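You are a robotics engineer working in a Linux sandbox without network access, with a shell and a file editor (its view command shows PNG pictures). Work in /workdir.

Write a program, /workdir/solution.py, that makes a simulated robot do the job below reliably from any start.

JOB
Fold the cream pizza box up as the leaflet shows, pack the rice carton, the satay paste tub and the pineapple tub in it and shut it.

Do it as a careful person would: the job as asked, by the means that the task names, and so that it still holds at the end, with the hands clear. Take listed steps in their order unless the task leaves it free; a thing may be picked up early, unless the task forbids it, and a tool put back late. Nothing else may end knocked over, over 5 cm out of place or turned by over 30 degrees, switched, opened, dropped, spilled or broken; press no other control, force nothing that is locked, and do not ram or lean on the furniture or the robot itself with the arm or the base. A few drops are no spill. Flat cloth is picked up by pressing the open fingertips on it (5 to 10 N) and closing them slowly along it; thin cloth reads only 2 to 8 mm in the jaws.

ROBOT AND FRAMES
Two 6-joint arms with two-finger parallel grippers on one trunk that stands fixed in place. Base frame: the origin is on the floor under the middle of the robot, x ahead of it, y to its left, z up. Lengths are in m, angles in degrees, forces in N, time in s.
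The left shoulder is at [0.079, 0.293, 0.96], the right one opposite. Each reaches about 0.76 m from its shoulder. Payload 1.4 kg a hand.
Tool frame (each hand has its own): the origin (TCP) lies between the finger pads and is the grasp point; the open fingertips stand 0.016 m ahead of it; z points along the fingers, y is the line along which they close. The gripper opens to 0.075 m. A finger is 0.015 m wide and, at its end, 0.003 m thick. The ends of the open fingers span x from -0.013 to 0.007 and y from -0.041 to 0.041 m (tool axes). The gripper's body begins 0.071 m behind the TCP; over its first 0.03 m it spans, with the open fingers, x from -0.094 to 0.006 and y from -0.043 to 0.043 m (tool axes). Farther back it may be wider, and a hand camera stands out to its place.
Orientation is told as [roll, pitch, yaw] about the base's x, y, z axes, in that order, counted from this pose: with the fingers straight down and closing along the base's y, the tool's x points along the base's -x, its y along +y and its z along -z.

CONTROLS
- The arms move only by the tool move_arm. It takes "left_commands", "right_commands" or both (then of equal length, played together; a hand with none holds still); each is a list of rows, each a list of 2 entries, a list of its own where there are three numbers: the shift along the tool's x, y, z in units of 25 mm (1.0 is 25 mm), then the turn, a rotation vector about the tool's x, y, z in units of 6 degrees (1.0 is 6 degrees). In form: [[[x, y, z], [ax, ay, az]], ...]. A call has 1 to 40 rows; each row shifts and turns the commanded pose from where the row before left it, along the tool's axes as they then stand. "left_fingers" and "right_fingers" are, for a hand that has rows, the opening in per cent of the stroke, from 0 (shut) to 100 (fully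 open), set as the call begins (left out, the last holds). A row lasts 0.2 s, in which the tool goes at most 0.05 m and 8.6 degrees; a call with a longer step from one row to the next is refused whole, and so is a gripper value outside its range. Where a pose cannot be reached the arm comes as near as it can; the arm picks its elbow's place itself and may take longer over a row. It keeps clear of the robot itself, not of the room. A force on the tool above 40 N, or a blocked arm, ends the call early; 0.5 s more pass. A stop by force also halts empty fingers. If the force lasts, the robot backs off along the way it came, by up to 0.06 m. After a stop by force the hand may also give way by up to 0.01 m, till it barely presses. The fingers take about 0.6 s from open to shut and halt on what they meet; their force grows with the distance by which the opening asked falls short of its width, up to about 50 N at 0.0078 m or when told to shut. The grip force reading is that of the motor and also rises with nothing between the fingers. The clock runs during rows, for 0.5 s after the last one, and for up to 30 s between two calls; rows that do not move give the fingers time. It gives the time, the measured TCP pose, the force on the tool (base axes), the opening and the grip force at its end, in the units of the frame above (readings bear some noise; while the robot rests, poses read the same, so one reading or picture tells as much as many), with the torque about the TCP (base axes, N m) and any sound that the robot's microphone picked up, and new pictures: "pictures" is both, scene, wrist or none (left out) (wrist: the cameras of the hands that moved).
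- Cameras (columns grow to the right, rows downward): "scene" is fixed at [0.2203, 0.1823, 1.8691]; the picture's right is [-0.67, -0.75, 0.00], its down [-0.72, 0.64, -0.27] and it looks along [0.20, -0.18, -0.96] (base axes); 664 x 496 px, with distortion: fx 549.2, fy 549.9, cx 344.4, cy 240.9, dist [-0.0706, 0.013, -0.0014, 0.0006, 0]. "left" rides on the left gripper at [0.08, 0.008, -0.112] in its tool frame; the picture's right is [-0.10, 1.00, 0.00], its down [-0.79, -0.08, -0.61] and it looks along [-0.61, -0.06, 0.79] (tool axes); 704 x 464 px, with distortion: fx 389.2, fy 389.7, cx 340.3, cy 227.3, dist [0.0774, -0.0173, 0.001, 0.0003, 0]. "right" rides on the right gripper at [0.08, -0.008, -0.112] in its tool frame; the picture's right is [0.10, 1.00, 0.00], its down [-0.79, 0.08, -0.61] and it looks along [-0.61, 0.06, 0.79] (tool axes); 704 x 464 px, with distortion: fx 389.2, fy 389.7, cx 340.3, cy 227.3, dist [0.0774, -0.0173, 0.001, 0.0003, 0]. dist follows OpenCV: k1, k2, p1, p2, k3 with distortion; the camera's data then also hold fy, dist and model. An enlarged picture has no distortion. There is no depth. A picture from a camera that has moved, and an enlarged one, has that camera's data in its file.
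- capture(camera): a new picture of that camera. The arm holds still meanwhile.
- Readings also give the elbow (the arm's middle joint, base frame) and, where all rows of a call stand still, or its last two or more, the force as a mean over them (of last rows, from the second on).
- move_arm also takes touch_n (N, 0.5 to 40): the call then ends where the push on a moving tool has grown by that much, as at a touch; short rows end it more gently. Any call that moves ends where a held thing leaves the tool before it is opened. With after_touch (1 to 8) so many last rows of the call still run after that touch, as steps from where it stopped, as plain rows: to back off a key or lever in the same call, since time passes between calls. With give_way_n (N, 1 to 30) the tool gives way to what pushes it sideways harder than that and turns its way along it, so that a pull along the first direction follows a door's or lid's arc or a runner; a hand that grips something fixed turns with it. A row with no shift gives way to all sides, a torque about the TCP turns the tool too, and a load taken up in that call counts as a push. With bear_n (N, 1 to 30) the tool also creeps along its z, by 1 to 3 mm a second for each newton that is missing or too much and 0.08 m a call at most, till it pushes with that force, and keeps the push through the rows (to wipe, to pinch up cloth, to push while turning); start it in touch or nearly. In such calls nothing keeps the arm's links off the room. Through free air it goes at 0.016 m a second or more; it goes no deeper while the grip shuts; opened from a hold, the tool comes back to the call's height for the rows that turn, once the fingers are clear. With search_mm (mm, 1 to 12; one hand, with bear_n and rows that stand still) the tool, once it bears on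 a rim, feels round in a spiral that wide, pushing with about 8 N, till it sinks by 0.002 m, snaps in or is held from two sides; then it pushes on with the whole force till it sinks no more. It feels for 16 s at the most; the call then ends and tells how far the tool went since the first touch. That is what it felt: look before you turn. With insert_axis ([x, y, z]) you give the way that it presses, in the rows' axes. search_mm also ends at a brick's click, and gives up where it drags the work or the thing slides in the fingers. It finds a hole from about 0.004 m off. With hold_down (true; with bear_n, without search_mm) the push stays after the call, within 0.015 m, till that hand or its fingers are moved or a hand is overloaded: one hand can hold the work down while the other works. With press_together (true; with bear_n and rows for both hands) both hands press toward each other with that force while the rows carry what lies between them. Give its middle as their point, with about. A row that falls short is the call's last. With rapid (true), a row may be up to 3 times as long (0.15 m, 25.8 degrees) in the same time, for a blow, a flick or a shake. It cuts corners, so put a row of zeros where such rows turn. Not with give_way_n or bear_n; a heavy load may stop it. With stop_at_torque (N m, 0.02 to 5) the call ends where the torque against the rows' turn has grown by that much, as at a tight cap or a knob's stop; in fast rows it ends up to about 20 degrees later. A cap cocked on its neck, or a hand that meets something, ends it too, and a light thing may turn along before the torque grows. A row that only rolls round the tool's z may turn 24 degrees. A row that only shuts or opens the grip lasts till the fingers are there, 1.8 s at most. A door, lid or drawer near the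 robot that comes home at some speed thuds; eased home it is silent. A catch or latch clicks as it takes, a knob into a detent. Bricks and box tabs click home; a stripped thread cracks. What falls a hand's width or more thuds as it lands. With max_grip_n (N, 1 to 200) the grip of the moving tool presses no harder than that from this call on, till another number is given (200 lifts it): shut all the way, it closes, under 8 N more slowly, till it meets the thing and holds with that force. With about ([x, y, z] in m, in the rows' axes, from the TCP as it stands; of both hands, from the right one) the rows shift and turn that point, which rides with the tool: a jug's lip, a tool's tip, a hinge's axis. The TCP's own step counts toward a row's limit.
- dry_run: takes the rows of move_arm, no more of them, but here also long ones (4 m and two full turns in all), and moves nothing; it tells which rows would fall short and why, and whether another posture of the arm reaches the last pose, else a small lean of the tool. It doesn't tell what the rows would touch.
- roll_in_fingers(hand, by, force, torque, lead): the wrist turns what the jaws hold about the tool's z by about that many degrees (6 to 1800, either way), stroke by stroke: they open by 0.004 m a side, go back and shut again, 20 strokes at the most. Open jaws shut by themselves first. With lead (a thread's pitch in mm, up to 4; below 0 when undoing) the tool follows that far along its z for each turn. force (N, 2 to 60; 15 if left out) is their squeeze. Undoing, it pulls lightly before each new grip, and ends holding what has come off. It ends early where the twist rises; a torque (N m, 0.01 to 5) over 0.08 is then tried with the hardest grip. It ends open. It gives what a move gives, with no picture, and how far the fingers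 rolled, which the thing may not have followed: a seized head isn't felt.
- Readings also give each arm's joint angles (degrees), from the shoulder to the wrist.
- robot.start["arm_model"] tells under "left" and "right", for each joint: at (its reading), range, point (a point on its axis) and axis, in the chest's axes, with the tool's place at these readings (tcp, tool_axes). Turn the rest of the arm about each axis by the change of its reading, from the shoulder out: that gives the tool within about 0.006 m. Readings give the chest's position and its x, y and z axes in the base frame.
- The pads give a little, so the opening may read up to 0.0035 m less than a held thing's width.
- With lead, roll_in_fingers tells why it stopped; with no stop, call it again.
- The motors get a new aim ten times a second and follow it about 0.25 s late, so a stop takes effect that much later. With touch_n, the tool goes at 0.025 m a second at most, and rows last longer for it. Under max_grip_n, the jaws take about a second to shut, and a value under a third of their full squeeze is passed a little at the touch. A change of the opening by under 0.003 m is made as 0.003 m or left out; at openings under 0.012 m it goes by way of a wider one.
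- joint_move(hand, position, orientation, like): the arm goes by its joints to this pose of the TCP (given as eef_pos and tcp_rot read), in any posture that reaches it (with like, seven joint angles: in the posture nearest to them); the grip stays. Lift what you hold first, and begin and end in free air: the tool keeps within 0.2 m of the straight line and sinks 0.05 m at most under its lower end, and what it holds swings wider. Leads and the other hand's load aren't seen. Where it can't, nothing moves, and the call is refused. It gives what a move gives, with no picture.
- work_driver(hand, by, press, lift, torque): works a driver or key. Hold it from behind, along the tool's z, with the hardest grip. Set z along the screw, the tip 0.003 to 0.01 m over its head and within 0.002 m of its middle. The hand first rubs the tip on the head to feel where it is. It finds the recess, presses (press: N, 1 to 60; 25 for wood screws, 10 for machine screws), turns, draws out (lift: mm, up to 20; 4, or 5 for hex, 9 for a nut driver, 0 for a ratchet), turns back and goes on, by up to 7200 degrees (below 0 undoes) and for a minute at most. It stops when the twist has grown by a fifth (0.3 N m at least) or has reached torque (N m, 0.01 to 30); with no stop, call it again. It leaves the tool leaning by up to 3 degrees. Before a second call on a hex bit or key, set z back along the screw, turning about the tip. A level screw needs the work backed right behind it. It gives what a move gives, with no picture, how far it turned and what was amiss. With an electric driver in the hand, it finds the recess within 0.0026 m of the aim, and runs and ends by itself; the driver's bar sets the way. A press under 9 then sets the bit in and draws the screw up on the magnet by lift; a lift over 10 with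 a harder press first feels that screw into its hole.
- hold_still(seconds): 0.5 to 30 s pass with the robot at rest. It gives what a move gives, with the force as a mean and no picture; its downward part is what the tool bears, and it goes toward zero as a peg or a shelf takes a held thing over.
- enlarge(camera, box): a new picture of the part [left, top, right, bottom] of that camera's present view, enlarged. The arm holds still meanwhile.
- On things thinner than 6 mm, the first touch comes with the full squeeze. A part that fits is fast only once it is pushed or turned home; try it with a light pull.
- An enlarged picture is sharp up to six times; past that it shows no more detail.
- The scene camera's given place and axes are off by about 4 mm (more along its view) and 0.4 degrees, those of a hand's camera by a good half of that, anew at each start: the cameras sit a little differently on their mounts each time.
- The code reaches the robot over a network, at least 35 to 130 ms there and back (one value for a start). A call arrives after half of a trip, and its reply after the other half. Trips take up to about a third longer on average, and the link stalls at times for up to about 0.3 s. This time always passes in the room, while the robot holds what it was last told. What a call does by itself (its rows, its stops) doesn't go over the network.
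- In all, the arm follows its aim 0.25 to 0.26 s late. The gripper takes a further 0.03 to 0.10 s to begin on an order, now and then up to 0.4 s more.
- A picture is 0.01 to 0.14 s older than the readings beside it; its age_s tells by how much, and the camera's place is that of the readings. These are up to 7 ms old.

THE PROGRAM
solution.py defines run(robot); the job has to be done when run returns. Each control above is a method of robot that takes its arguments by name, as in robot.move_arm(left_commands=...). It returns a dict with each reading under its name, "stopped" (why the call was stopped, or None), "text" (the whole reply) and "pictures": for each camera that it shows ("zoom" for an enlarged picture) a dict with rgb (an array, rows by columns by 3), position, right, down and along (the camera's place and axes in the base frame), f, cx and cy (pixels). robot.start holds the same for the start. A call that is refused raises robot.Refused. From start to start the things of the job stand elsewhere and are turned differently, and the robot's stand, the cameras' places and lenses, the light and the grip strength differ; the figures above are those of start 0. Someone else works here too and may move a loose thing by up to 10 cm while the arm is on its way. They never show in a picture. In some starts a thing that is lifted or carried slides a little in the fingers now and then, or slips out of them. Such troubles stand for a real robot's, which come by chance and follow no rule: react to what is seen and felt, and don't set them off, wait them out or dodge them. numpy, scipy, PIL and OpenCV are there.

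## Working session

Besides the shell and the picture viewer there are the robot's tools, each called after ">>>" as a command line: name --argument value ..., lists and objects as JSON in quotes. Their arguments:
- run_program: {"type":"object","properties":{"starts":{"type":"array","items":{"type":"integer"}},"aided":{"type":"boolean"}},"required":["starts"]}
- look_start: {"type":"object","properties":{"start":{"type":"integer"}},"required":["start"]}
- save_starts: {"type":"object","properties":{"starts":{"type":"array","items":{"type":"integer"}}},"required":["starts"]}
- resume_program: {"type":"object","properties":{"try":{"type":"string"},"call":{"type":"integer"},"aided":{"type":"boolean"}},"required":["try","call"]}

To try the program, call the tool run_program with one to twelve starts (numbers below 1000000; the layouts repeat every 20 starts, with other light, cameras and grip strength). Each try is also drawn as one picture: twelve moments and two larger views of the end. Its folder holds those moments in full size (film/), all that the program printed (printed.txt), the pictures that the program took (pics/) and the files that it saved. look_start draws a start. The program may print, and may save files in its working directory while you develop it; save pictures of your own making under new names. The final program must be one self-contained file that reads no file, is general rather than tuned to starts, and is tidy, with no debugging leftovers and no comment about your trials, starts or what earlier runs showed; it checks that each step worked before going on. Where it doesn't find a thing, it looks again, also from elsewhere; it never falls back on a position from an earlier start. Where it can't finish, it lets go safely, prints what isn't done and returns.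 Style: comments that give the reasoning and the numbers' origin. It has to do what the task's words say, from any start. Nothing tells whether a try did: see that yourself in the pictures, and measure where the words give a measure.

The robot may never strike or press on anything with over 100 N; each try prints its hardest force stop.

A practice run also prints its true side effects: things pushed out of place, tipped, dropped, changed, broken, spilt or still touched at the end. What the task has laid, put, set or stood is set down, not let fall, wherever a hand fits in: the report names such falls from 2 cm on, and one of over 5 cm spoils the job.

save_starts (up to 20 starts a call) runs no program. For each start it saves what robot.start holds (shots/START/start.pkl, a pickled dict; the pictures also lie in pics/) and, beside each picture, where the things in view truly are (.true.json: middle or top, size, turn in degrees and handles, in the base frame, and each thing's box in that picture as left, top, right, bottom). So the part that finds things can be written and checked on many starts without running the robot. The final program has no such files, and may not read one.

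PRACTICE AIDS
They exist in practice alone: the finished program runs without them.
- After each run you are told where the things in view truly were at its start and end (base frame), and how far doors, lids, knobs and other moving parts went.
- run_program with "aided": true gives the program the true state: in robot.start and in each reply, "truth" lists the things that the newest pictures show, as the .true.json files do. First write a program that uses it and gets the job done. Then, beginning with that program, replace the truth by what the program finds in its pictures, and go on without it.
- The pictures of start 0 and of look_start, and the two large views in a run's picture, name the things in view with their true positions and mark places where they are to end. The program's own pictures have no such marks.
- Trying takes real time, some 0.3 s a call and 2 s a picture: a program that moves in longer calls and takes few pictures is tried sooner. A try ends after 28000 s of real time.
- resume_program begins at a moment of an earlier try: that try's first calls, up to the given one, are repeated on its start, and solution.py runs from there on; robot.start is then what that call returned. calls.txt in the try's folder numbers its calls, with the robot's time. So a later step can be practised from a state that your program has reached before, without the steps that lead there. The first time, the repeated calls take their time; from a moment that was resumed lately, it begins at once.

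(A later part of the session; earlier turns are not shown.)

```bash
cd /workdir; wc -l src/*; ls runs | tail -20; cat src/a_base.py
```

```text
   317 src/a_base.py
   147 src/b_box.py
   219 src/c_arm.py
   238 src/d_cam.py
    83 src/e_cal.py
   187 src/f_room.py
   107 src/g_route.py
   311 src/h_bench.py
   160 src/i_ways.py
   278 src/j_tray.py
   132 src/k_place.py
   259 src/l_lid.py
   267 src/m_pack.py
   138 src/n_run.py
  2843 total
089_start19
089_start2
089_start3
089_start6
089_start9
090_start13
091_start13
092_start13
093_start13
094_start0
094_start1
094_start10
094_start12
094_start14
094_start4
094_start5
094_start7
095_start0
096_start0
097_start0
"""Folds the pizza box, packs the rice kit in it and shuts it.

The order is the leaflet's: sides, ears, front wall, inner wall, back wall and lid, wings and flap; then the three
things go in and the lid comes down. Folded card springs back, so each crease is bent well past its angle while
the other hand holds the box. Before each step the box is measured with the cameras, and the step is repeated
if the pictures afterwards show that it fell short.

Units: the base frame is in m; places on the box (its "flat" and "box" frames) are in mm; angles are in degrees.
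"""
import re
from contextlib import contextmanager, suppress
from itertools import chain

import cv2
import numpy as np
from scipy.optimize import least_squares
from scipy.sparse.csgraph import dijkstra
from scipy.spatial import ConvexHull, cKDTree
from scipy.spatial.transform import Rotation

A = np.array
X, Y, UP = np.eye(3)
TABLE = 0.74                # height of the table top, m


class Setback(Exception):
    """A step did not go as meant; it may be tried again after a new look."""


class LostHold(Setback):
    """What the fingers held has left them."""


class OutOfReach(Setback):
    """An arm has not got to where it was sent, though it has touched nothing."""


class Blocked(Setback):
    """A call has ended with an arm so far from its command that the robot has taken the push off."""


class NoWay(Setback):
    """The arms cannot do a step where the box now lies."""


class Moved(Setback):
    """The box is no longer where it was seen."""


class GiveUp(Exception):
    """The job cannot be finished."""


# ---------------------------------------------------------------------------------------------------- geometry

def sind(a):
    return np.sin(np.radians(a))


def cosd(a):
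    return np.cos(np.radians(a))


def dot(a, b):
    return (a * b).sum(-1)


def col(a):
    return np.asarray(a)[..., None]


def norm(v):
    return np.linalg.norm(v, axis=-1)


def unit(v):
    return v / col(norm(v))


def apply(R, v):
    return (R @ col(v))[..., 0]


def heading(a):
    """Level unit vector at this angle from x."""
    return np.stack([cosd(a), sind(a), 0 * sind(a)], -1)


def turn(axis, angle=1.0):
    """Rotation matrices about unit axes (or by rotation vectors, in degrees)."""
    v = np.asarray(axis, float) * col(angle)
    return Rotation.from_rotvec(v.reshape(-1, 3), degrees=True).as_matrix().reshape(v.shape + (3,))


def turned(R, Q):
    """Rotation vector from R to Q, in R's axes."""
    return Rotation.from_matrix(R.T @ Q).as_rotvec(degrees=True)


def axes(z, x):
    """Tool axes with the fingers along z and the camera's side toward x."""
    z = unit(z)
    x = unit(x - z * col(dot(x, z)))
    return np.stack([x, np.cross(z + 0 * x, x), z + 0 * x], -1)


def grid(*values):
    """All combinations of the values, one array for each."""
    return [g.ravel().astype(float) for g in np.meshgrid(*values, indexing='ij')]


def steps(a, b, most):
    """From a to b in equal steps no longer than most."""
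    return np.linspace(a, b, int(abs(b - a) / most) + 2)


def thinned(points, cell):
    return points[np.unique((points / cell).round().astype(int), axis=0, return_index=True)[1]]


def segment_gap(a0, a1, b0, b1):
    """Least distance between the segments a0-a1 and b0-b1."""
    u, v, r = a1 - a0, b1 - b0, a0 - b0
    uu, vv, uv, ur, vr = dot(u, u) + 1e-12, dot(v, v) + 1e-12, dot(u, v), dot(u, r), dot(v, r)
    s = np.clip((uv * vr - ur * vv) / (uu * vv - uv * uv + 1e-14), 0, 1)
    t = np.clip((uv * s + vr) / vv, 0, 1)
    s = np.clip((uv * t - ur) / uu, 0, 1)
    return norm(r + u * col(s) - v * col(t))


class Frame:
    """Where the box lies: origin under the middle of its base, x across, y toward the lid.

    With a tilt it stands on the foot of its front wall, the back raised; x and y still name the untilted place.
    Arrays stand for many places at once.
    """

    def __init__(self, x, y, yaw, tilt=0.0):
        self.place = A(np.broadcast_arrays(x, y, yaw, tilt), float)
        level = turn(UP, yaw)
        self.R = level @ turn(X, tilt)
        self.origin = col(x) * X + col(y) * Y + TABLE * UP + (level - self.R) @ A([0, -0.088, 0])
        self.ex, self.ey, self.ez = np.moveaxis(self.R, -1, 0)

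    def at(self, *mm):
        """Base frame point(s) for box coordinates: at(x, y, z) or at(array)."""
        return self.origin + apply(self.R, A(mm if len(mm) > 1 else mm[0], float)) / 1000

    def local(self, p):
        return (p - self.origin) @ self.R * 1000

    def moved(self, dx=0.0, dy=0.0, dyaw=0.0):
        return Frame(*(self.place + [dx, dy, dyaw, 0]))


# -------------------------------------------------------------------------------------------------- kinematics
# Closed-form model of the arms, with the lengths that robot.start["arm_model"] gives. It is needed to weigh
# thousands of hand postures at once, and to turn a wanted force into a command.

SIDE = {'left': 1, 'right': -1}
UPPER_ARM, FOREARM, WRIST, HAND, HAND_OFFSET, ELBOW_KINK = 0.264, 0.2522, 0.074, 0.1665, 0.0437, 13.76
Q_MIN, Q_MAX = A([-148, -88, 2, -88, 2, -118]), A([173, 118, 175, 88, 178, 118])    # 2 degrees inside the ranges
STIFFNESS = A([80, 80, 80, 10, 10, 10.])    # N m/rad by which each joint pulls toward its command
DOWN = np.diag([-1., 1, -1])                # the tool's axes at roll, pitch and yaw 0
TIP = A([0, 0, 0.016])                      # the shut fingertips in the tool frame


class Foot:
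    """Where an arm stands: as its readings have it, or off by so many mm along x, y, z and degrees about x, y."""

    def __init__(self, side, errors=np.zeros(5)):
        self.side, self.shoulder = side, A([0.06, 0.3 * side, 0.96]) + errors[:3] / 1000
        self.R = turn([*errors[3:], 0])


def ik(foot, p, R):
    """Joint angles for tool poses, and the margin to the nearest limit (degrees; 2.5 mm of reach count as one)."""
    side, x, z = foot.side, R[..., 0] @ foot.R, R[..., 2] @ foot.R
    w = (p - foot.shoulder) @ foot.R - HAND_OFFSET * x - HAND * z
    swing = np.degrees(np.arctan2(w[..., 1], w[..., 0]))
    out = heading(swing)
    bend = np.degrees(np.arcsin(np.clip(dot(z, np.cross(UP, out)), -1, 1)))
    pitch = np.degrees(np.arctan2(dot(z, out), -z[..., 2]))
    ahead = col(cosd(pitch)) * out + col(sind(pitch)) * UP
    far, high = dot(w, out) - WRIST * sind(pitch) - 0.02, w[..., 2] + WRIST * cosd(pitch)
    spare = UPPER_ARM + FOREARM - np.hypot(far, high)
    span = UPPER_ARM + FOREARM - np.maximum(spare, 1e-6)
    opening = np.arccos(np.clip((UPPER_ARM ** 2 + span ** 2 - FOREARM ** 2) / (2 * UPPER_ARM * span), -1, 1))
    upper = 90 - np.degrees(np.arctan2(high, far) + opening)
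    fore = np.degrees(np.arctan2(far - UPPER_ARM * sind(upper), high - UPPER_ARM * cosd(upper))) % 360 + ELBOW_KINK
    roll = np.degrees(np.arctan2(dot(np.cross(ahead, x), z), -dot(ahead, x)))
    q = np.stack([-side * swing, upper, fore - upper, 180 - pitch - fore, 90 + side * bend, side * roll], -1)
    return q, np.minimum(np.minimum(q - Q_MIN, Q_MAX - q).min(-1), spare * 400)


class Posture:
    """The links of an arm at joint angles q (any number of them): tool pose p, R, Jacobian J and link frames."""

    def __init__(self, foot, q):
        self.side = side = foot.side
        out, up = heading(-side * q[..., 0]) @ foot.R.T, foot.R[:, 2]
        across = np.cross(up, out)
        upper, fore, wrist = (col(sind(a)) * out + col(cosd(a)) * up for a in
                              (q[..., 1], q[..., 1] + q[..., 2] - ELBOW_KINK, q[..., 1:4].sum(-1)))
        j2 = foot.shoulder + 0.02 * out
        j3 = j2 + UPPER_ARM * upper
        j4 = j3 + FOREARM * fore
        j5 = j4 + WRIST * wrist
        ahead = np.cross(wrist, across)
        z = col(sind(q[..., 4])) * wrist - side * col(cosd(q[..., 4])) * across
        x = -col(cosd(q[..., 5])) * ahead + side * col(sind(q[..., 5])) * np.cross(z, ahead)
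        self.p, self.R = j5 + HAND_OFFSET * x + HAND * z, axes(z, x)
        joints = ((-side * up, foot.shoulder), (across, j2), (across, j3), (across, j4), (side * ahead, j5),
                  (-side * z, j5))
        self.J = np.stack([np.concatenate([np.cross(a, self.p - o), a + 0 * z], -1) for a, o in joints], -1)
        self.links = [(j4, fore, np.cross(across, fore)), (j5, wrist, -ahead), (j5, z, -ahead), (self.p, z, x),
                      (j3, upper, across)]

    def torques(self, force, tip):
        """Joint torques with which the tool point tip pushes with this force."""
        force = force + 0 * self.p
        wrench = np.concatenate([force, np.cross(apply(self.R, tip), force)], -1)
        return apply(np.swapaxes(self.J, -1, -2), wrench)

    def pull(self, force, tip):
        """How far the joints' commands must lie beyond this posture for that push."""
        return np.degrees(self.torques(force, tip) / STIFFNESS)

    def capsules(self, gap):
        """End points of the capsules that stand for the arm, shape (..., capsule, 2, 3)."""
        origins = np.stack([o for o, _, _ in self.links], -2)[..., CAPSULE_LINK, :]
        frames = np.stack([axes(z, x) for _, z, x in self.links], -3)[..., CAPSULE_LINK, :, :]
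        ends = (CAPSULE_ENDS + (CAPSULE_JAW * gap / 2)[:, None, None] * Y) * [1, self.side, 1]
        return (ends @ np.swapaxes(frames, -1, -2) + origins[..., None, :]).astype(np.float32)


def _capsules():
    """Link, jaw, two ends and radius (mm) for the left arm, of which the right is the mirror image; measured in
    pictures of the arm and with dry_run."""
    rows = [(4, 0, (3, 2, -264), (8, 6, 0), 40), (0, 0, (-64, 21, -218), (-10, 9, -43), 46),
            (0, 0, (-49, -52, -216), (-26, 27, -117), 37), (0, 0, (-14, -31, -207), (26, 25, -249), 40),
            (0, 0, (-2, -6, 0), (1, 5, 6), 45), (1, 0, (-5, 21, -54), (-12, -10, -28), 28),
            (1, 0, (-72, 0, -3), (4, 5, -5), 35), (2, 0, (0, 0, 0), (0, 0, 60), 29),
            (3, 0, (-44, -44, -96), (-44, 44, -96), 3), (3, 0, (-21, 0, -134), (79, 0, -118), 6),
            (3, 0, (86, 0, -110), (97, 0, -124), 12), (3, 0, (-91, -46, -83), (-91, 46, -83), 3),
            (3, 0, (-4, -45, -77), (-4, 45, -77), 3)]
    for s in (-1, 1):
        rows += [(3, 0, (-91, 46 * s, -83), (-4, 45 * s, -77), 3), (3, s, (8, 2 * s, 18), (-3, 16 * s, -48), 2),
                 (3, s, (-3, 4 * s, 14), (-88, 11 * s, -48), 2), (3, s, (13, 29 * s, -43), (-96, 24 * s, -53), 2),
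                 (3, s, (0, 3 * s, 14), (-96, 24 * s, -53), 2), (3, s, (5, 3 * s, 14), (10, 27 * s, -45), 2)]
    link, jaw, a, b, radius = (A(c) for c in zip(*rows))
    return link, jaw, np.stack([a, b], 1) / 1000, radius / 1000


CAPSULE_LINK, CAPSULE_JAW, CAPSULE_ENDS, CAPSULE_RADIUS = _capsules()
OUTER = CAPSULE_LINK % 4 > 0                # wrist and hand: the parts that come near the table and the trunk
CAMERA = 10                                 # the capsule round the hand's camera

_COUNTS = (norm(np.diff(CAPSULE_ENDS, axis=1)[:, 0]) / np.maximum(CAPSULE_RADIUS, 0.03)).astype(int) + 2
BEAD_CAPSULE = np.repeat(np.arange(len(_COUNTS)), _COUNTS)
BEAD_SHARE = np.hstack([np.linspace(0, 1, n) for n in _COUNTS])
BEAD_RADIUS = CAPSULE_RADIUS[BEAD_CAPSULE]


def beads(capsules):
    """The capsules as rows of balls, for distances to things of any shape."""
    a, b = capsules[..., BEAD_CAPSULE, 0, :], capsules[..., BEAD_CAPSULE, 1, :]
    return a + (b - a) * col(BEAD_SHARE)


def arms_gap(a, b):
    """Least distance between two arms, given as capsules."""
    d = segment_gap(a[..., :, None, 0, :], a[..., :, None, 1, :], b[..., None, :, 0, :], b[..., None, :, 1, :])
    return (d - CAPSULE_RADIUS[:, None] - CAPSULE_RADIUS).min((-1, -2))


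def body_gap(capsules):
    """Distance of wrist and hand from the trunk's plate and the arms' feet, of the arm from the mast between them,
    and of the camera from its own upper arm. At nil, move_arm would stop them."""
    x, y, z = np.moveaxis(capsules[..., OUTER, :, :], -1, 0)
    plate = np.hypot(np.maximum(x - 0.163, 0), np.maximum(z - 0.865, 0))
    foot = np.hypot(np.maximum(np.hypot(x - 0.06, abs(y) - 0.3) - 0.066, 0), np.maximum(z - 0.995, 0))
    trunk = (np.minimum(plate, foot).min(-1) - CAPSULE_RADIUS[OUTER]).min(-1)
    mast = (np.hypot(capsules[..., 0] + 0.04, capsules[..., 1]).min(-1) - CAPSULE_RADIUS).min(-1) - 0.04
    own = segment_gap(*(capsules[..., k, end, :] for k in (0, CAMERA) for end in (0, 1)))
    return np.min([trunk, mast, own - CAPSULE_RADIUS[[0, CAMERA]].sum()], 0)


def block(x, y, z):
    return np.stack(grid(x, y, z), -1)


# The hand as convex pieces (tool frame, mm). A finger is a wedge that widens away from the camera's side.
FINGER = A([(6, 0, 16), (-6, 0, 16), (6, 3, 16), (-6, 3, 16), (7, 0, -52), (7, 25, -52), (-94, 0, -35),
            (-94, 0, -52), (-94, 20, -35), (-94, 25, -52)], float)
PALM = [block((-94, 6), (-43, 43), (-55, -101)), block((-76, -12), (-32, 32), (-101, -200)),
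        block((68, 102), (-22, 22), (-100, -138)), block((-20, 70), (-9, 9), (-114, -142))]
FINGER_FACES, *PALM_FACES = (np.unique(ConvexHull(v / 1000).equations.round(6), axis=0).astype(np.float32)
                             for v in [FINGER] + PALM)
HAND_CORNERS = np.vstack([block((-94,), (-24, 24), (-36,)), block((7,), (-26, 26), (-48,)),
                          block((-94, 6), (-43, 43), (-60,)), block((100,), (-21, 21), (-105, -135))]) / 1000


def hand_gap(p, R, gap, points, tip=None, spare=0.0):
    """Least distance from the hand, at each pose, to the points; those within spare of tip may touch a finger."""
    v = ((points - p[..., None, :]) @ R).astype(np.float32)

    def outside(faces, v):
        return (v @ faces[:, :3].T + faces[:, 3]).max(-1)

    mirrored = v.copy()
    mirrored[..., 1] = abs(v[..., 1]) - gap / 2
    finger = outside(FINGER_FACES, mirrored)
    if spare:
        finger = np.where(norm(v - tip[..., None, :]) < spare, 1, finger)
    return np.min([finger] + [outside(faces, v) for faces in PALM_FACES], 0).min(-1, initial=1)
```

```bash
cd /workdir; cat src/b_box.py src/c_arm.py
```

```text
# ----------------------------------------------------------------------------------------------------- the box
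# The blank's die line, measured in enlarged pictures (mm, flat frame). "-" is the side at x < 0.

CARD = 3.0                  # thickness, mm
WALL = 45.0                 # from a wall's crease to its top, mm


class Panel:
    """One flat piece of the blank: it turns about axis through pivot, and folds up for angles above 0."""

    def __init__(self, parent, pivot, axis, outline):
        self.parent, self.pivot, self.axis, self.outline = parent, A([*pivot, CARD / 2]), axis, A(outline, float)
        along = unit(np.roll(self.outline, -1, 0) - self.outline)
        self.normals = np.c_[along[:, 1], -along[:, 0]]
        self.offsets = dot(self.normals, self.outline)
        low, high = self.outline.min(0), self.outline.max(0)
        inner = np.stack(grid(*(np.arange(a + 3.5, b, 8) for a, b in zip(low, high))), -1)
        self.inner = inner[self.depth(inner) > 0]
        rim = [np.linspace(a, b, int(norm(b - a) / 4) + 1, endpoint=False)
               for a, b in zip(self.outline, np.roll(self.outline, -1, 0))]
        points = np.vstack([self.inner] + rim)
        self.points = np.c_[points, np.full(len(points), CARD / 2)]

    def depth(self, flat):
        """How far these points lie inside the outline (below 0: outside)."""
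        return (self.offsets - flat[..., :2] @ self.normals.T).min(-1)


def _panels():
    def mirrored(half):
        return half + [(-x, y) for x, y in half[::-1]]

    panels = {
        'base': Panel(None, (0, 0), X, mirrored([(81.5, -86.5), (81.5, 86.5)])),
        'front': Panel('base', (0, -86.5), -X, mirrored([(83, -131.5), (83, -92), (81.5, -86.5)])),
        'top': Panel('front', (0, -131.5), -X, mirrored([(78.7, -138.5), (78.7, -131.5)])),
        'inner': Panel('top', (0, -138.5), -X, mirrored([(75.8, -181.5), (78.7, -138.5)])),
        'back': Panel('base', (0, 86.5), X, mirrored([(81.5, 86.5), (81.5, 131.5)])),
        'lid': Panel('back', (0, 131.5), X, mirrored([(77.5, 131.5), (77.5, 294.6)])),
        'flap': Panel('lid', (0, 294.6), X, mirrored([(72, 294.6), (60.5, 331)]))}
    for s, mark in ((-1, '-'), (1, '+')):
        def sided(points):
            return [(s * x, y) for x, y in points][::s]

        panels['side' + mark] = Panel('base', (s * 81.5, 0), -s * Y, sided(
            [(81.5, -83.5), (126.3, -83.5), (126.3, 83.5), (81.5, 83.5)]))
        panels['front ear' + mark] = Panel('side' + mark, (0, -83.3), -X, sided(
            [(84.5, -142), (115, -142), (124.7, -122), (124.7, -83.5), (84.5, -83.5)]))
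        panels['back ear' + mark] = Panel('side' + mark, (0, 83.3), X, sided(
            [(84.5, 83.5), (124.7, 83.5), (124.7, 115.5), (115, 135.3), (84.5, 135.3)]))
        panels['wing' + mark] = Panel('lid', (s * 77, 0), -s * Y, sided(
            [(77, 138), (84.5, 139.3), (92, 144.3), (99, 152.5), (106.5, 164.3), (113.7, 178.7), (113.7, 273),
             (77, 286.7)]))
    return panels


PANELS = _panels()
CREASES = list(PANELS)[1:]
MARK = {-1: '-', 1: '+'}


def family(name):
    """A panel and all that hang on it."""
    return [name] + [n for child, panel in PANELS.items() if panel.parent == name for n in family(child)]


def apart_from(*names):
    return [n for n in PANELS if not any(n in family(name) for name in names)]


class Box:
    """The box at one moment: its frame and the angle of each crease."""

    def __init__(self, frame, angles=None):
        self.frame, self.angles, self._placed = frame, {**dict.fromkeys(CREASES, 0.0), **(angles or {})}, {}

    def __getitem__(self, crease):
        return self.angles[crease]

    def bent(self, angles):
        return Box(self.frame, {**self.angles, **angles})

    def put(self, frame):
        return Box(frame, self.angles)

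    def placed(self, name):
        """Axes and origin of the flat frame as it rides on this panel. Angles may be arrays: many boxes at once."""
        if name not in self._placed:
            panel = PANELS[name]
            if panel.parent:
                R, o = self.placed(panel.parent)
                Q = turn(panel.axis, self.angles[name])
                self._placed[name] = R @ Q, o + apply(R, panel.pivot - Q @ panel.pivot) / 1000
            else:
                self._placed[name] = self.frame.R, self.frame.origin
        return self._placed[name]

    def along(self, name, direction):
        return apply(self.placed(name)[0], np.asarray(direction, float))

    def at(self, name, flat):
        """Where a point of a panel is; flat z runs from 0 on the outer face to CARD on the inner one."""
        return self.placed(name)[1] + self.along(name, flat) / 1000

    def cloud(self, names=PANELS):
        return np.vstack([self.at(n, PANELS[n].points) for n in names])

    def raised(self, names=PANELS):
        """The points that stand higher than flat card: what a hand could run into."""
        points = self.cloud(names)
        return thinned(points[points[:, 2] > TABLE + 0.005], 0.005)

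    def solids(self):
        return [self.at(n, np.c_[p.outline, np.full(len(p.outline), CARD / 2)]) for n, p in PANELS.items()]

    def hides(self, eye, points, names=PANELS):
        """Whether one of these panels lies between the eye and each point; card within 2 mm of a point is its own."""
        hidden = np.zeros(points.shape[:-1], bool)
        for name in names:
            R, o = self.placed(name)
            a, b = (eye - o) @ R * 1000 - UP * CARD / 2, (points - o) @ R * 1000 - UP * CARD / 2
            behind = (a[..., 2] * b[..., 2] < 0) & (abs(b[..., 2]) > 2)
            a, b = np.broadcast_to(a, b.shape)[behind], b[behind]
            hidden[behind] |= PANELS[name].depth(a + (b - a) * col(a[:, 2] / (a[:, 2] - b[:, 2]))) > -1
        return hidden


def _edges():
    """For each panel, points 4 mm apart on its cut edges and on its own crease, the direction from each into the
    panel, and which of them are on the crease. Slits, and the inner wall's two tabs, are left out."""
    edges = {}
    for name in CREASES:
        panel, rows = PANELS[name], []
        for a, b, n in zip(panel.outline, np.roll(panel.outline, -1, 0), panel.normals):
            count = int(norm(b - a) / 4)
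            for p in a + (b - a) * col((np.arange(count) + 0.5) / max(count, 1)):
                crease = norm(np.cross(A([*p, CARD / 2]) - panel.pivot, panel.axis)) < 0.6
                slit = any(other.depth(p + n * d) > 0 for other in PANELS.values() for d in (1, 2.5, 4))
                if crease or not (slit or (p[1] < -181 and 25 < abs(p[0]) < 65)):
                    rows.append((*p, CARD / 2, *-n, 0, crease))
        edges[name] = A(rows)[:, :3], A(rows)[:, 3:6], A(rows)[:, 6] > 0
    return edges


EDGES = _edges()


# ---------------------------------------------------------------------------------------------------- the arms

STROKE = 0.075              # the gripper's full opening, m
YIELD = 0.0006              # m/N by which a loaded fingertip trails even its reading, as the hand's camera shows
NO_FORCE = np.zeros(3)

# An arm's errors: of each joint's zero (degrees) and its sag (degrees per N m), see bend(); of the camera's mount (mm,
# degrees); of its foot, see Foot. Their means and spreads are those of many calibrations.
ERROR_MEAN = np.r_[[0] * 6, 0, 0.15, 0.05, 0.48, 0.7, 0, [0] * 6, 0, 0, 0, 0, -0.9]
ERROR_SPREAD = np.r_[0.5, 0.35, 0.4, 2.8, 1.6, 2.8, 0.01, 0.05, 0.1, 0.15, 0.2, 0.01, 1.6, 1.6, 2.5, 0.2, 0.15, 0.15,
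                     13, 3.5, 2, 0.3, 0.35]


def slack(force):
    """How far (m) a command may lie from an arm that pushes with this force before it counts as blocked."""
    return 0.055 + 0.004 * norm(force)


class Aim:
    """A true pose of the tool, and the force with which its point tip is to push there."""

    def __init__(self, p, R, force=NO_FORCE, tip=TIP):
        self.p, self.R, self.force, self.tip = p, R, force, tip

    @classmethod
    def at(cls, point, R, force=NO_FORCE, tip=TIP):
        """The pose that puts tip at this point."""
        return cls(point - apply(R, tip), R, force, tip)

    @property
    def point(self):
        return self.p + apply(self.R, self.tip)

    def off(self, shift=0.0, force=NO_FORCE):
        """The same posture, shifted, with another force (none if left out)."""
        return Aim(self.p + shift, self.R, force, self.tip)

    def back(self, distance):
        """Drawn back along the fingers."""
        return self.off(-self.R[..., 2] * distance)


def bend(q, foot, errors):
    """True minus read joint angles: a zero error for each joint, and a sag in step with the hand's weight on it."""
    return errors[:6] + errors[6:12] * Posture(foot, q).torques(-10 * UP, A([-0.044, 0, -0.1]))


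def line(start, end, step, swing=8.3):
    """Poses from start (left out) to end, at most step and swing apart."""
    (p, R), (q, Q) = start, end
    w = turned(R, Q)
    n = int(max(norm(q - p) / step, norm(w) / swing)) + 1
    return [(p + (q - p) * k / n, R @ turn(w * k / n)) for k in range(1, n + 1)]


class Arm:
    """One arm, led in true coordinates. It has no force sensor, but its joints are springs of known stiffness, so a
    push is made by commanding a pose beyond the contact."""

    def __init__(self, rig, name):
        self.rig, self.name, self.side = rig, name, SIDE[name]
        self.told = Foot(self.side)
        self.errors, self.foot = ERROR_MEAN, Foot(self.side, ERROR_MEAN[18:])
        self.trim = np.zeros(6)         # what the joints' friction asks for at present
        self.command, self.in_step = self.read_pose(), False
        self.aim, self.busy = Aim(*self.command), False     # busy: it holds something and has to stay
        self.used, self.shunned = [], []    # postures in which it has begun this try of a step, and failed tries

    @property
    def other(self):
        return self.rig.right if self is self.rig.left else self.rig.left

    def read(self, what):
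        return np.asarray(self.rig.reply[f'{self.name}_{what}'])

    def read_pose(self):
        return self.read('eef_pos'), Rotation.from_euler('xyz', self.read('tcp_rot'), degrees=True).as_matrix() @ DOWN

    def joints(self):
        """The true joint angles."""
        q = ik(self.told, *self.read_pose())[0]
        return q + bend(q, self.told, self.errors)

    def now(self):
        posture = Posture(self.foot, self.joints())
        return Aim(posture.p, posture.R, tip=self.aim.tip)

    def bodies(self):
        """Capsules of the arm as it truly stands, and as it is commanded, which is what move_arm keeps clear of."""
        postures = Posture(self.foot, self.joints()), Posture(self.told, ik(self.told, *self.command)[0])
        return A([posture.capsules(self.read('finger_gap')) for posture in postures])

    def as_read(self, q):
        return q - bend(q, self.told, self.errors)

    def order(self, aim):
        """The pose to command for an aim."""
        q = ik(self.foot, aim.p, aim.R)[0]
        q = self.as_read(q) + self.trim + Posture(self.foot, q).pull(aim.force, aim.tip)
        posture = Posture(self.told, np.clip(q, Q_MIN - 1.5, Q_MAX + 1.5))
        return posture.p, posture.R

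    def move(self, *aims, opening=None, step=0.03, rest=0, **options):
        self.rig.move({self: aims}, {} if opening is None else {self: opening}, step, rest, **options)

    def push(self, aim, **options):
        """A move against card. Card that yields between the fingers is told as a lost hold, and card that resists a
        soft posture as a blockage. Neither is a mishap here, but both take the push off the other hand."""
        for _ in range(4):
            try:
                return self.move(aim, **options)
            except (LostHold, Blocked) as stop:
                if self.other.busy:
                    self.other.move(self.other.aim, step=0.02)
                if isinstance(stop, Blocked):       # told only when the rows are through
                    self.trim = self.trim / 2
                    return None

    def grip(self, opening, aim=None, rest=3, **options):
        """Sets the fingers and returns the opening reached."""
        self.push(aim or self.aim, opening=opening, step=0.01, rest=rest, **options)
        return float(self.read('finger_gap'))

    def settle(self, rounds=2, within=0.0008):
        """In free air: takes out what friction has left between the aim and the arm."""
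        for _ in range(rounds):
            now = self.now()
            if norm(now.point - self.aim.point) < within and norm(turned(now.R, self.aim.R)) < 0.7:
                break
            self.trim = np.clip(self.trim + 0.8 * (ik(self.foot, self.aim.p, self.aim.R)[0] - self.joints()), -2, 2)
            self.move(self.aim)

    def catch_up(self, most):
        """Advances the next command by what the tip lacks to its aim, as long as the push stays under most (N).
        Returns what it lacks."""
        aim = self.aim
        q = ik(self.foot, aim.p, aim.R)[0]
        posture, trim = Posture(self.foot, q), self.trim + 0.7 * (q - self.joints())
        torques = STIFFNESS * np.radians(trim + posture.pull(aim.force, aim.tip))
        if norm(np.linalg.solve(posture.J.T, torques)[:3]) < max(most, norm(aim.force) + 3):
            self.trim = trim
        return norm(self.now().point - aim.point)

    def lead(self, aims, within=0.003, tries=3, most=14.0, stuck=1.0):
        """Through aims against a resistance that is only roughly known, till the tip lacks more than stuck to one.
        Returns what it lacks at the last."""
        resting = self.trim
        for aim in aims:
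            aim = aim.off(aim.force * YIELD, aim.force)
            for _ in range(tries):
                while norm(self.order(aim)[0] - self.read('eef_pos')) > slack(most) - 0.01 and norm(self.trim) > 0.5:
                    self.trim = 0.9 * self.trim
                self.push(aim, step=0.02)
                lack = self.catch_up(most)
                if lack < within:
                    break
            if lack > stuck:
                break
        self.trim = resting
        return lack

    def get_in_step(self):
        """Rows are relative, so the commanded pose has to be known exactly; joint_move sets it outright."""
        self.command = p, R = self.read_pose()
        q = np.insert(ik(self.told, p, R)[0], 2, 0)
        rot = Rotation.from_matrix(R @ DOWN).as_euler('xyz', degrees=True)
        with suppress(self.rig.robot.Refused):      # too near the robot's body: it is tried again on the next way
            self.rig.reply = self.rig.robot.joint_move(hand=self.name, position=p.tolist(), orientation=rot.tolist(),
                                                       like=q.tolist())
            self.in_step = True


class Rig:
    """The robot: both arms, the last reply and what the microphone has heard."""

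    def __init__(self, robot):
        self.robot, self.reply, self.clicks = robot, robot.start, 0
        self.left, self.right = self.arms = Arm(self, 'left'), Arm(self, 'right')

    def move(self, ways, openings, step=0.03, rest=0, **options):
        """Leads one arm or both through their aims, and lets rest more rows pass there."""
        poses = {}
        for arm, aims in ways.items():
            poses[arm] = [arm.command]
            for aim in aims:
                poses[arm] += line(poses[arm][-1], arm.order(aim), step)
            arm.aim = aims[-1]
        for arm, opening in openings.items():
            options[arm.name + '_fingers'] = float(np.clip(opening / STROKE * 100, 0, 100))
        count = max(len(p) for p in poses.values()) - 1 + rest
        for first in range(0, count, 40):
            self._play({arm: (p + p[-1:] * count)[first + 1:min(first + 40, count) + 1] for arm, p in poses.items()},
                       options)

    def _play(self, poses, options):
        rows = {arm.name + '_commands': [[((q - p) @ R / 0.025).tolist(), (turned(R, Q) / 6).tolist()]
                                         for (p, R), (q, Q) in zip([arm.command] + way, way)]
                for arm, way in poses.items()}
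        try:
            self.reply = self.robot.move_arm(**rows, **options)
        except self.robot.Refused as refusal:
            raise Setback(str(refusal)) from refusal
        text, stopped = self.reply['text'], self.reply['stopped']
        self.clicks += sum(row.count('click') for row in text.splitlines() if row.startswith('heard'))
        short = re.search(r'\(row (\d+):.*short by ([\d.]+) m and ([\d.]+) degrees', text)
        for arm, way in poses.items():      # a row that falls short is the call's last
            arm.command = way[int(short[1]) - 1 if short else -1]
            arm.in_step &= not short
        if stopped:     # a stop takes the push off both arms
            for arm in self.arms:
                arm.command, arm.in_step = arm.read_pose(), False
            raise (LostHold if 'left the tool' in stopped else Blocked if 'blocked' in stopped else Setback)(stopped)
        if short and (int(short[1]) < len(way) or float(short[2]) > 0.008 or float(short[3]) > 4):
            raise OutOfReach('an arm fell short of its way')

    def wait(self, seconds):
        self.reply = self.robot.hold_still(seconds=seconds)
```

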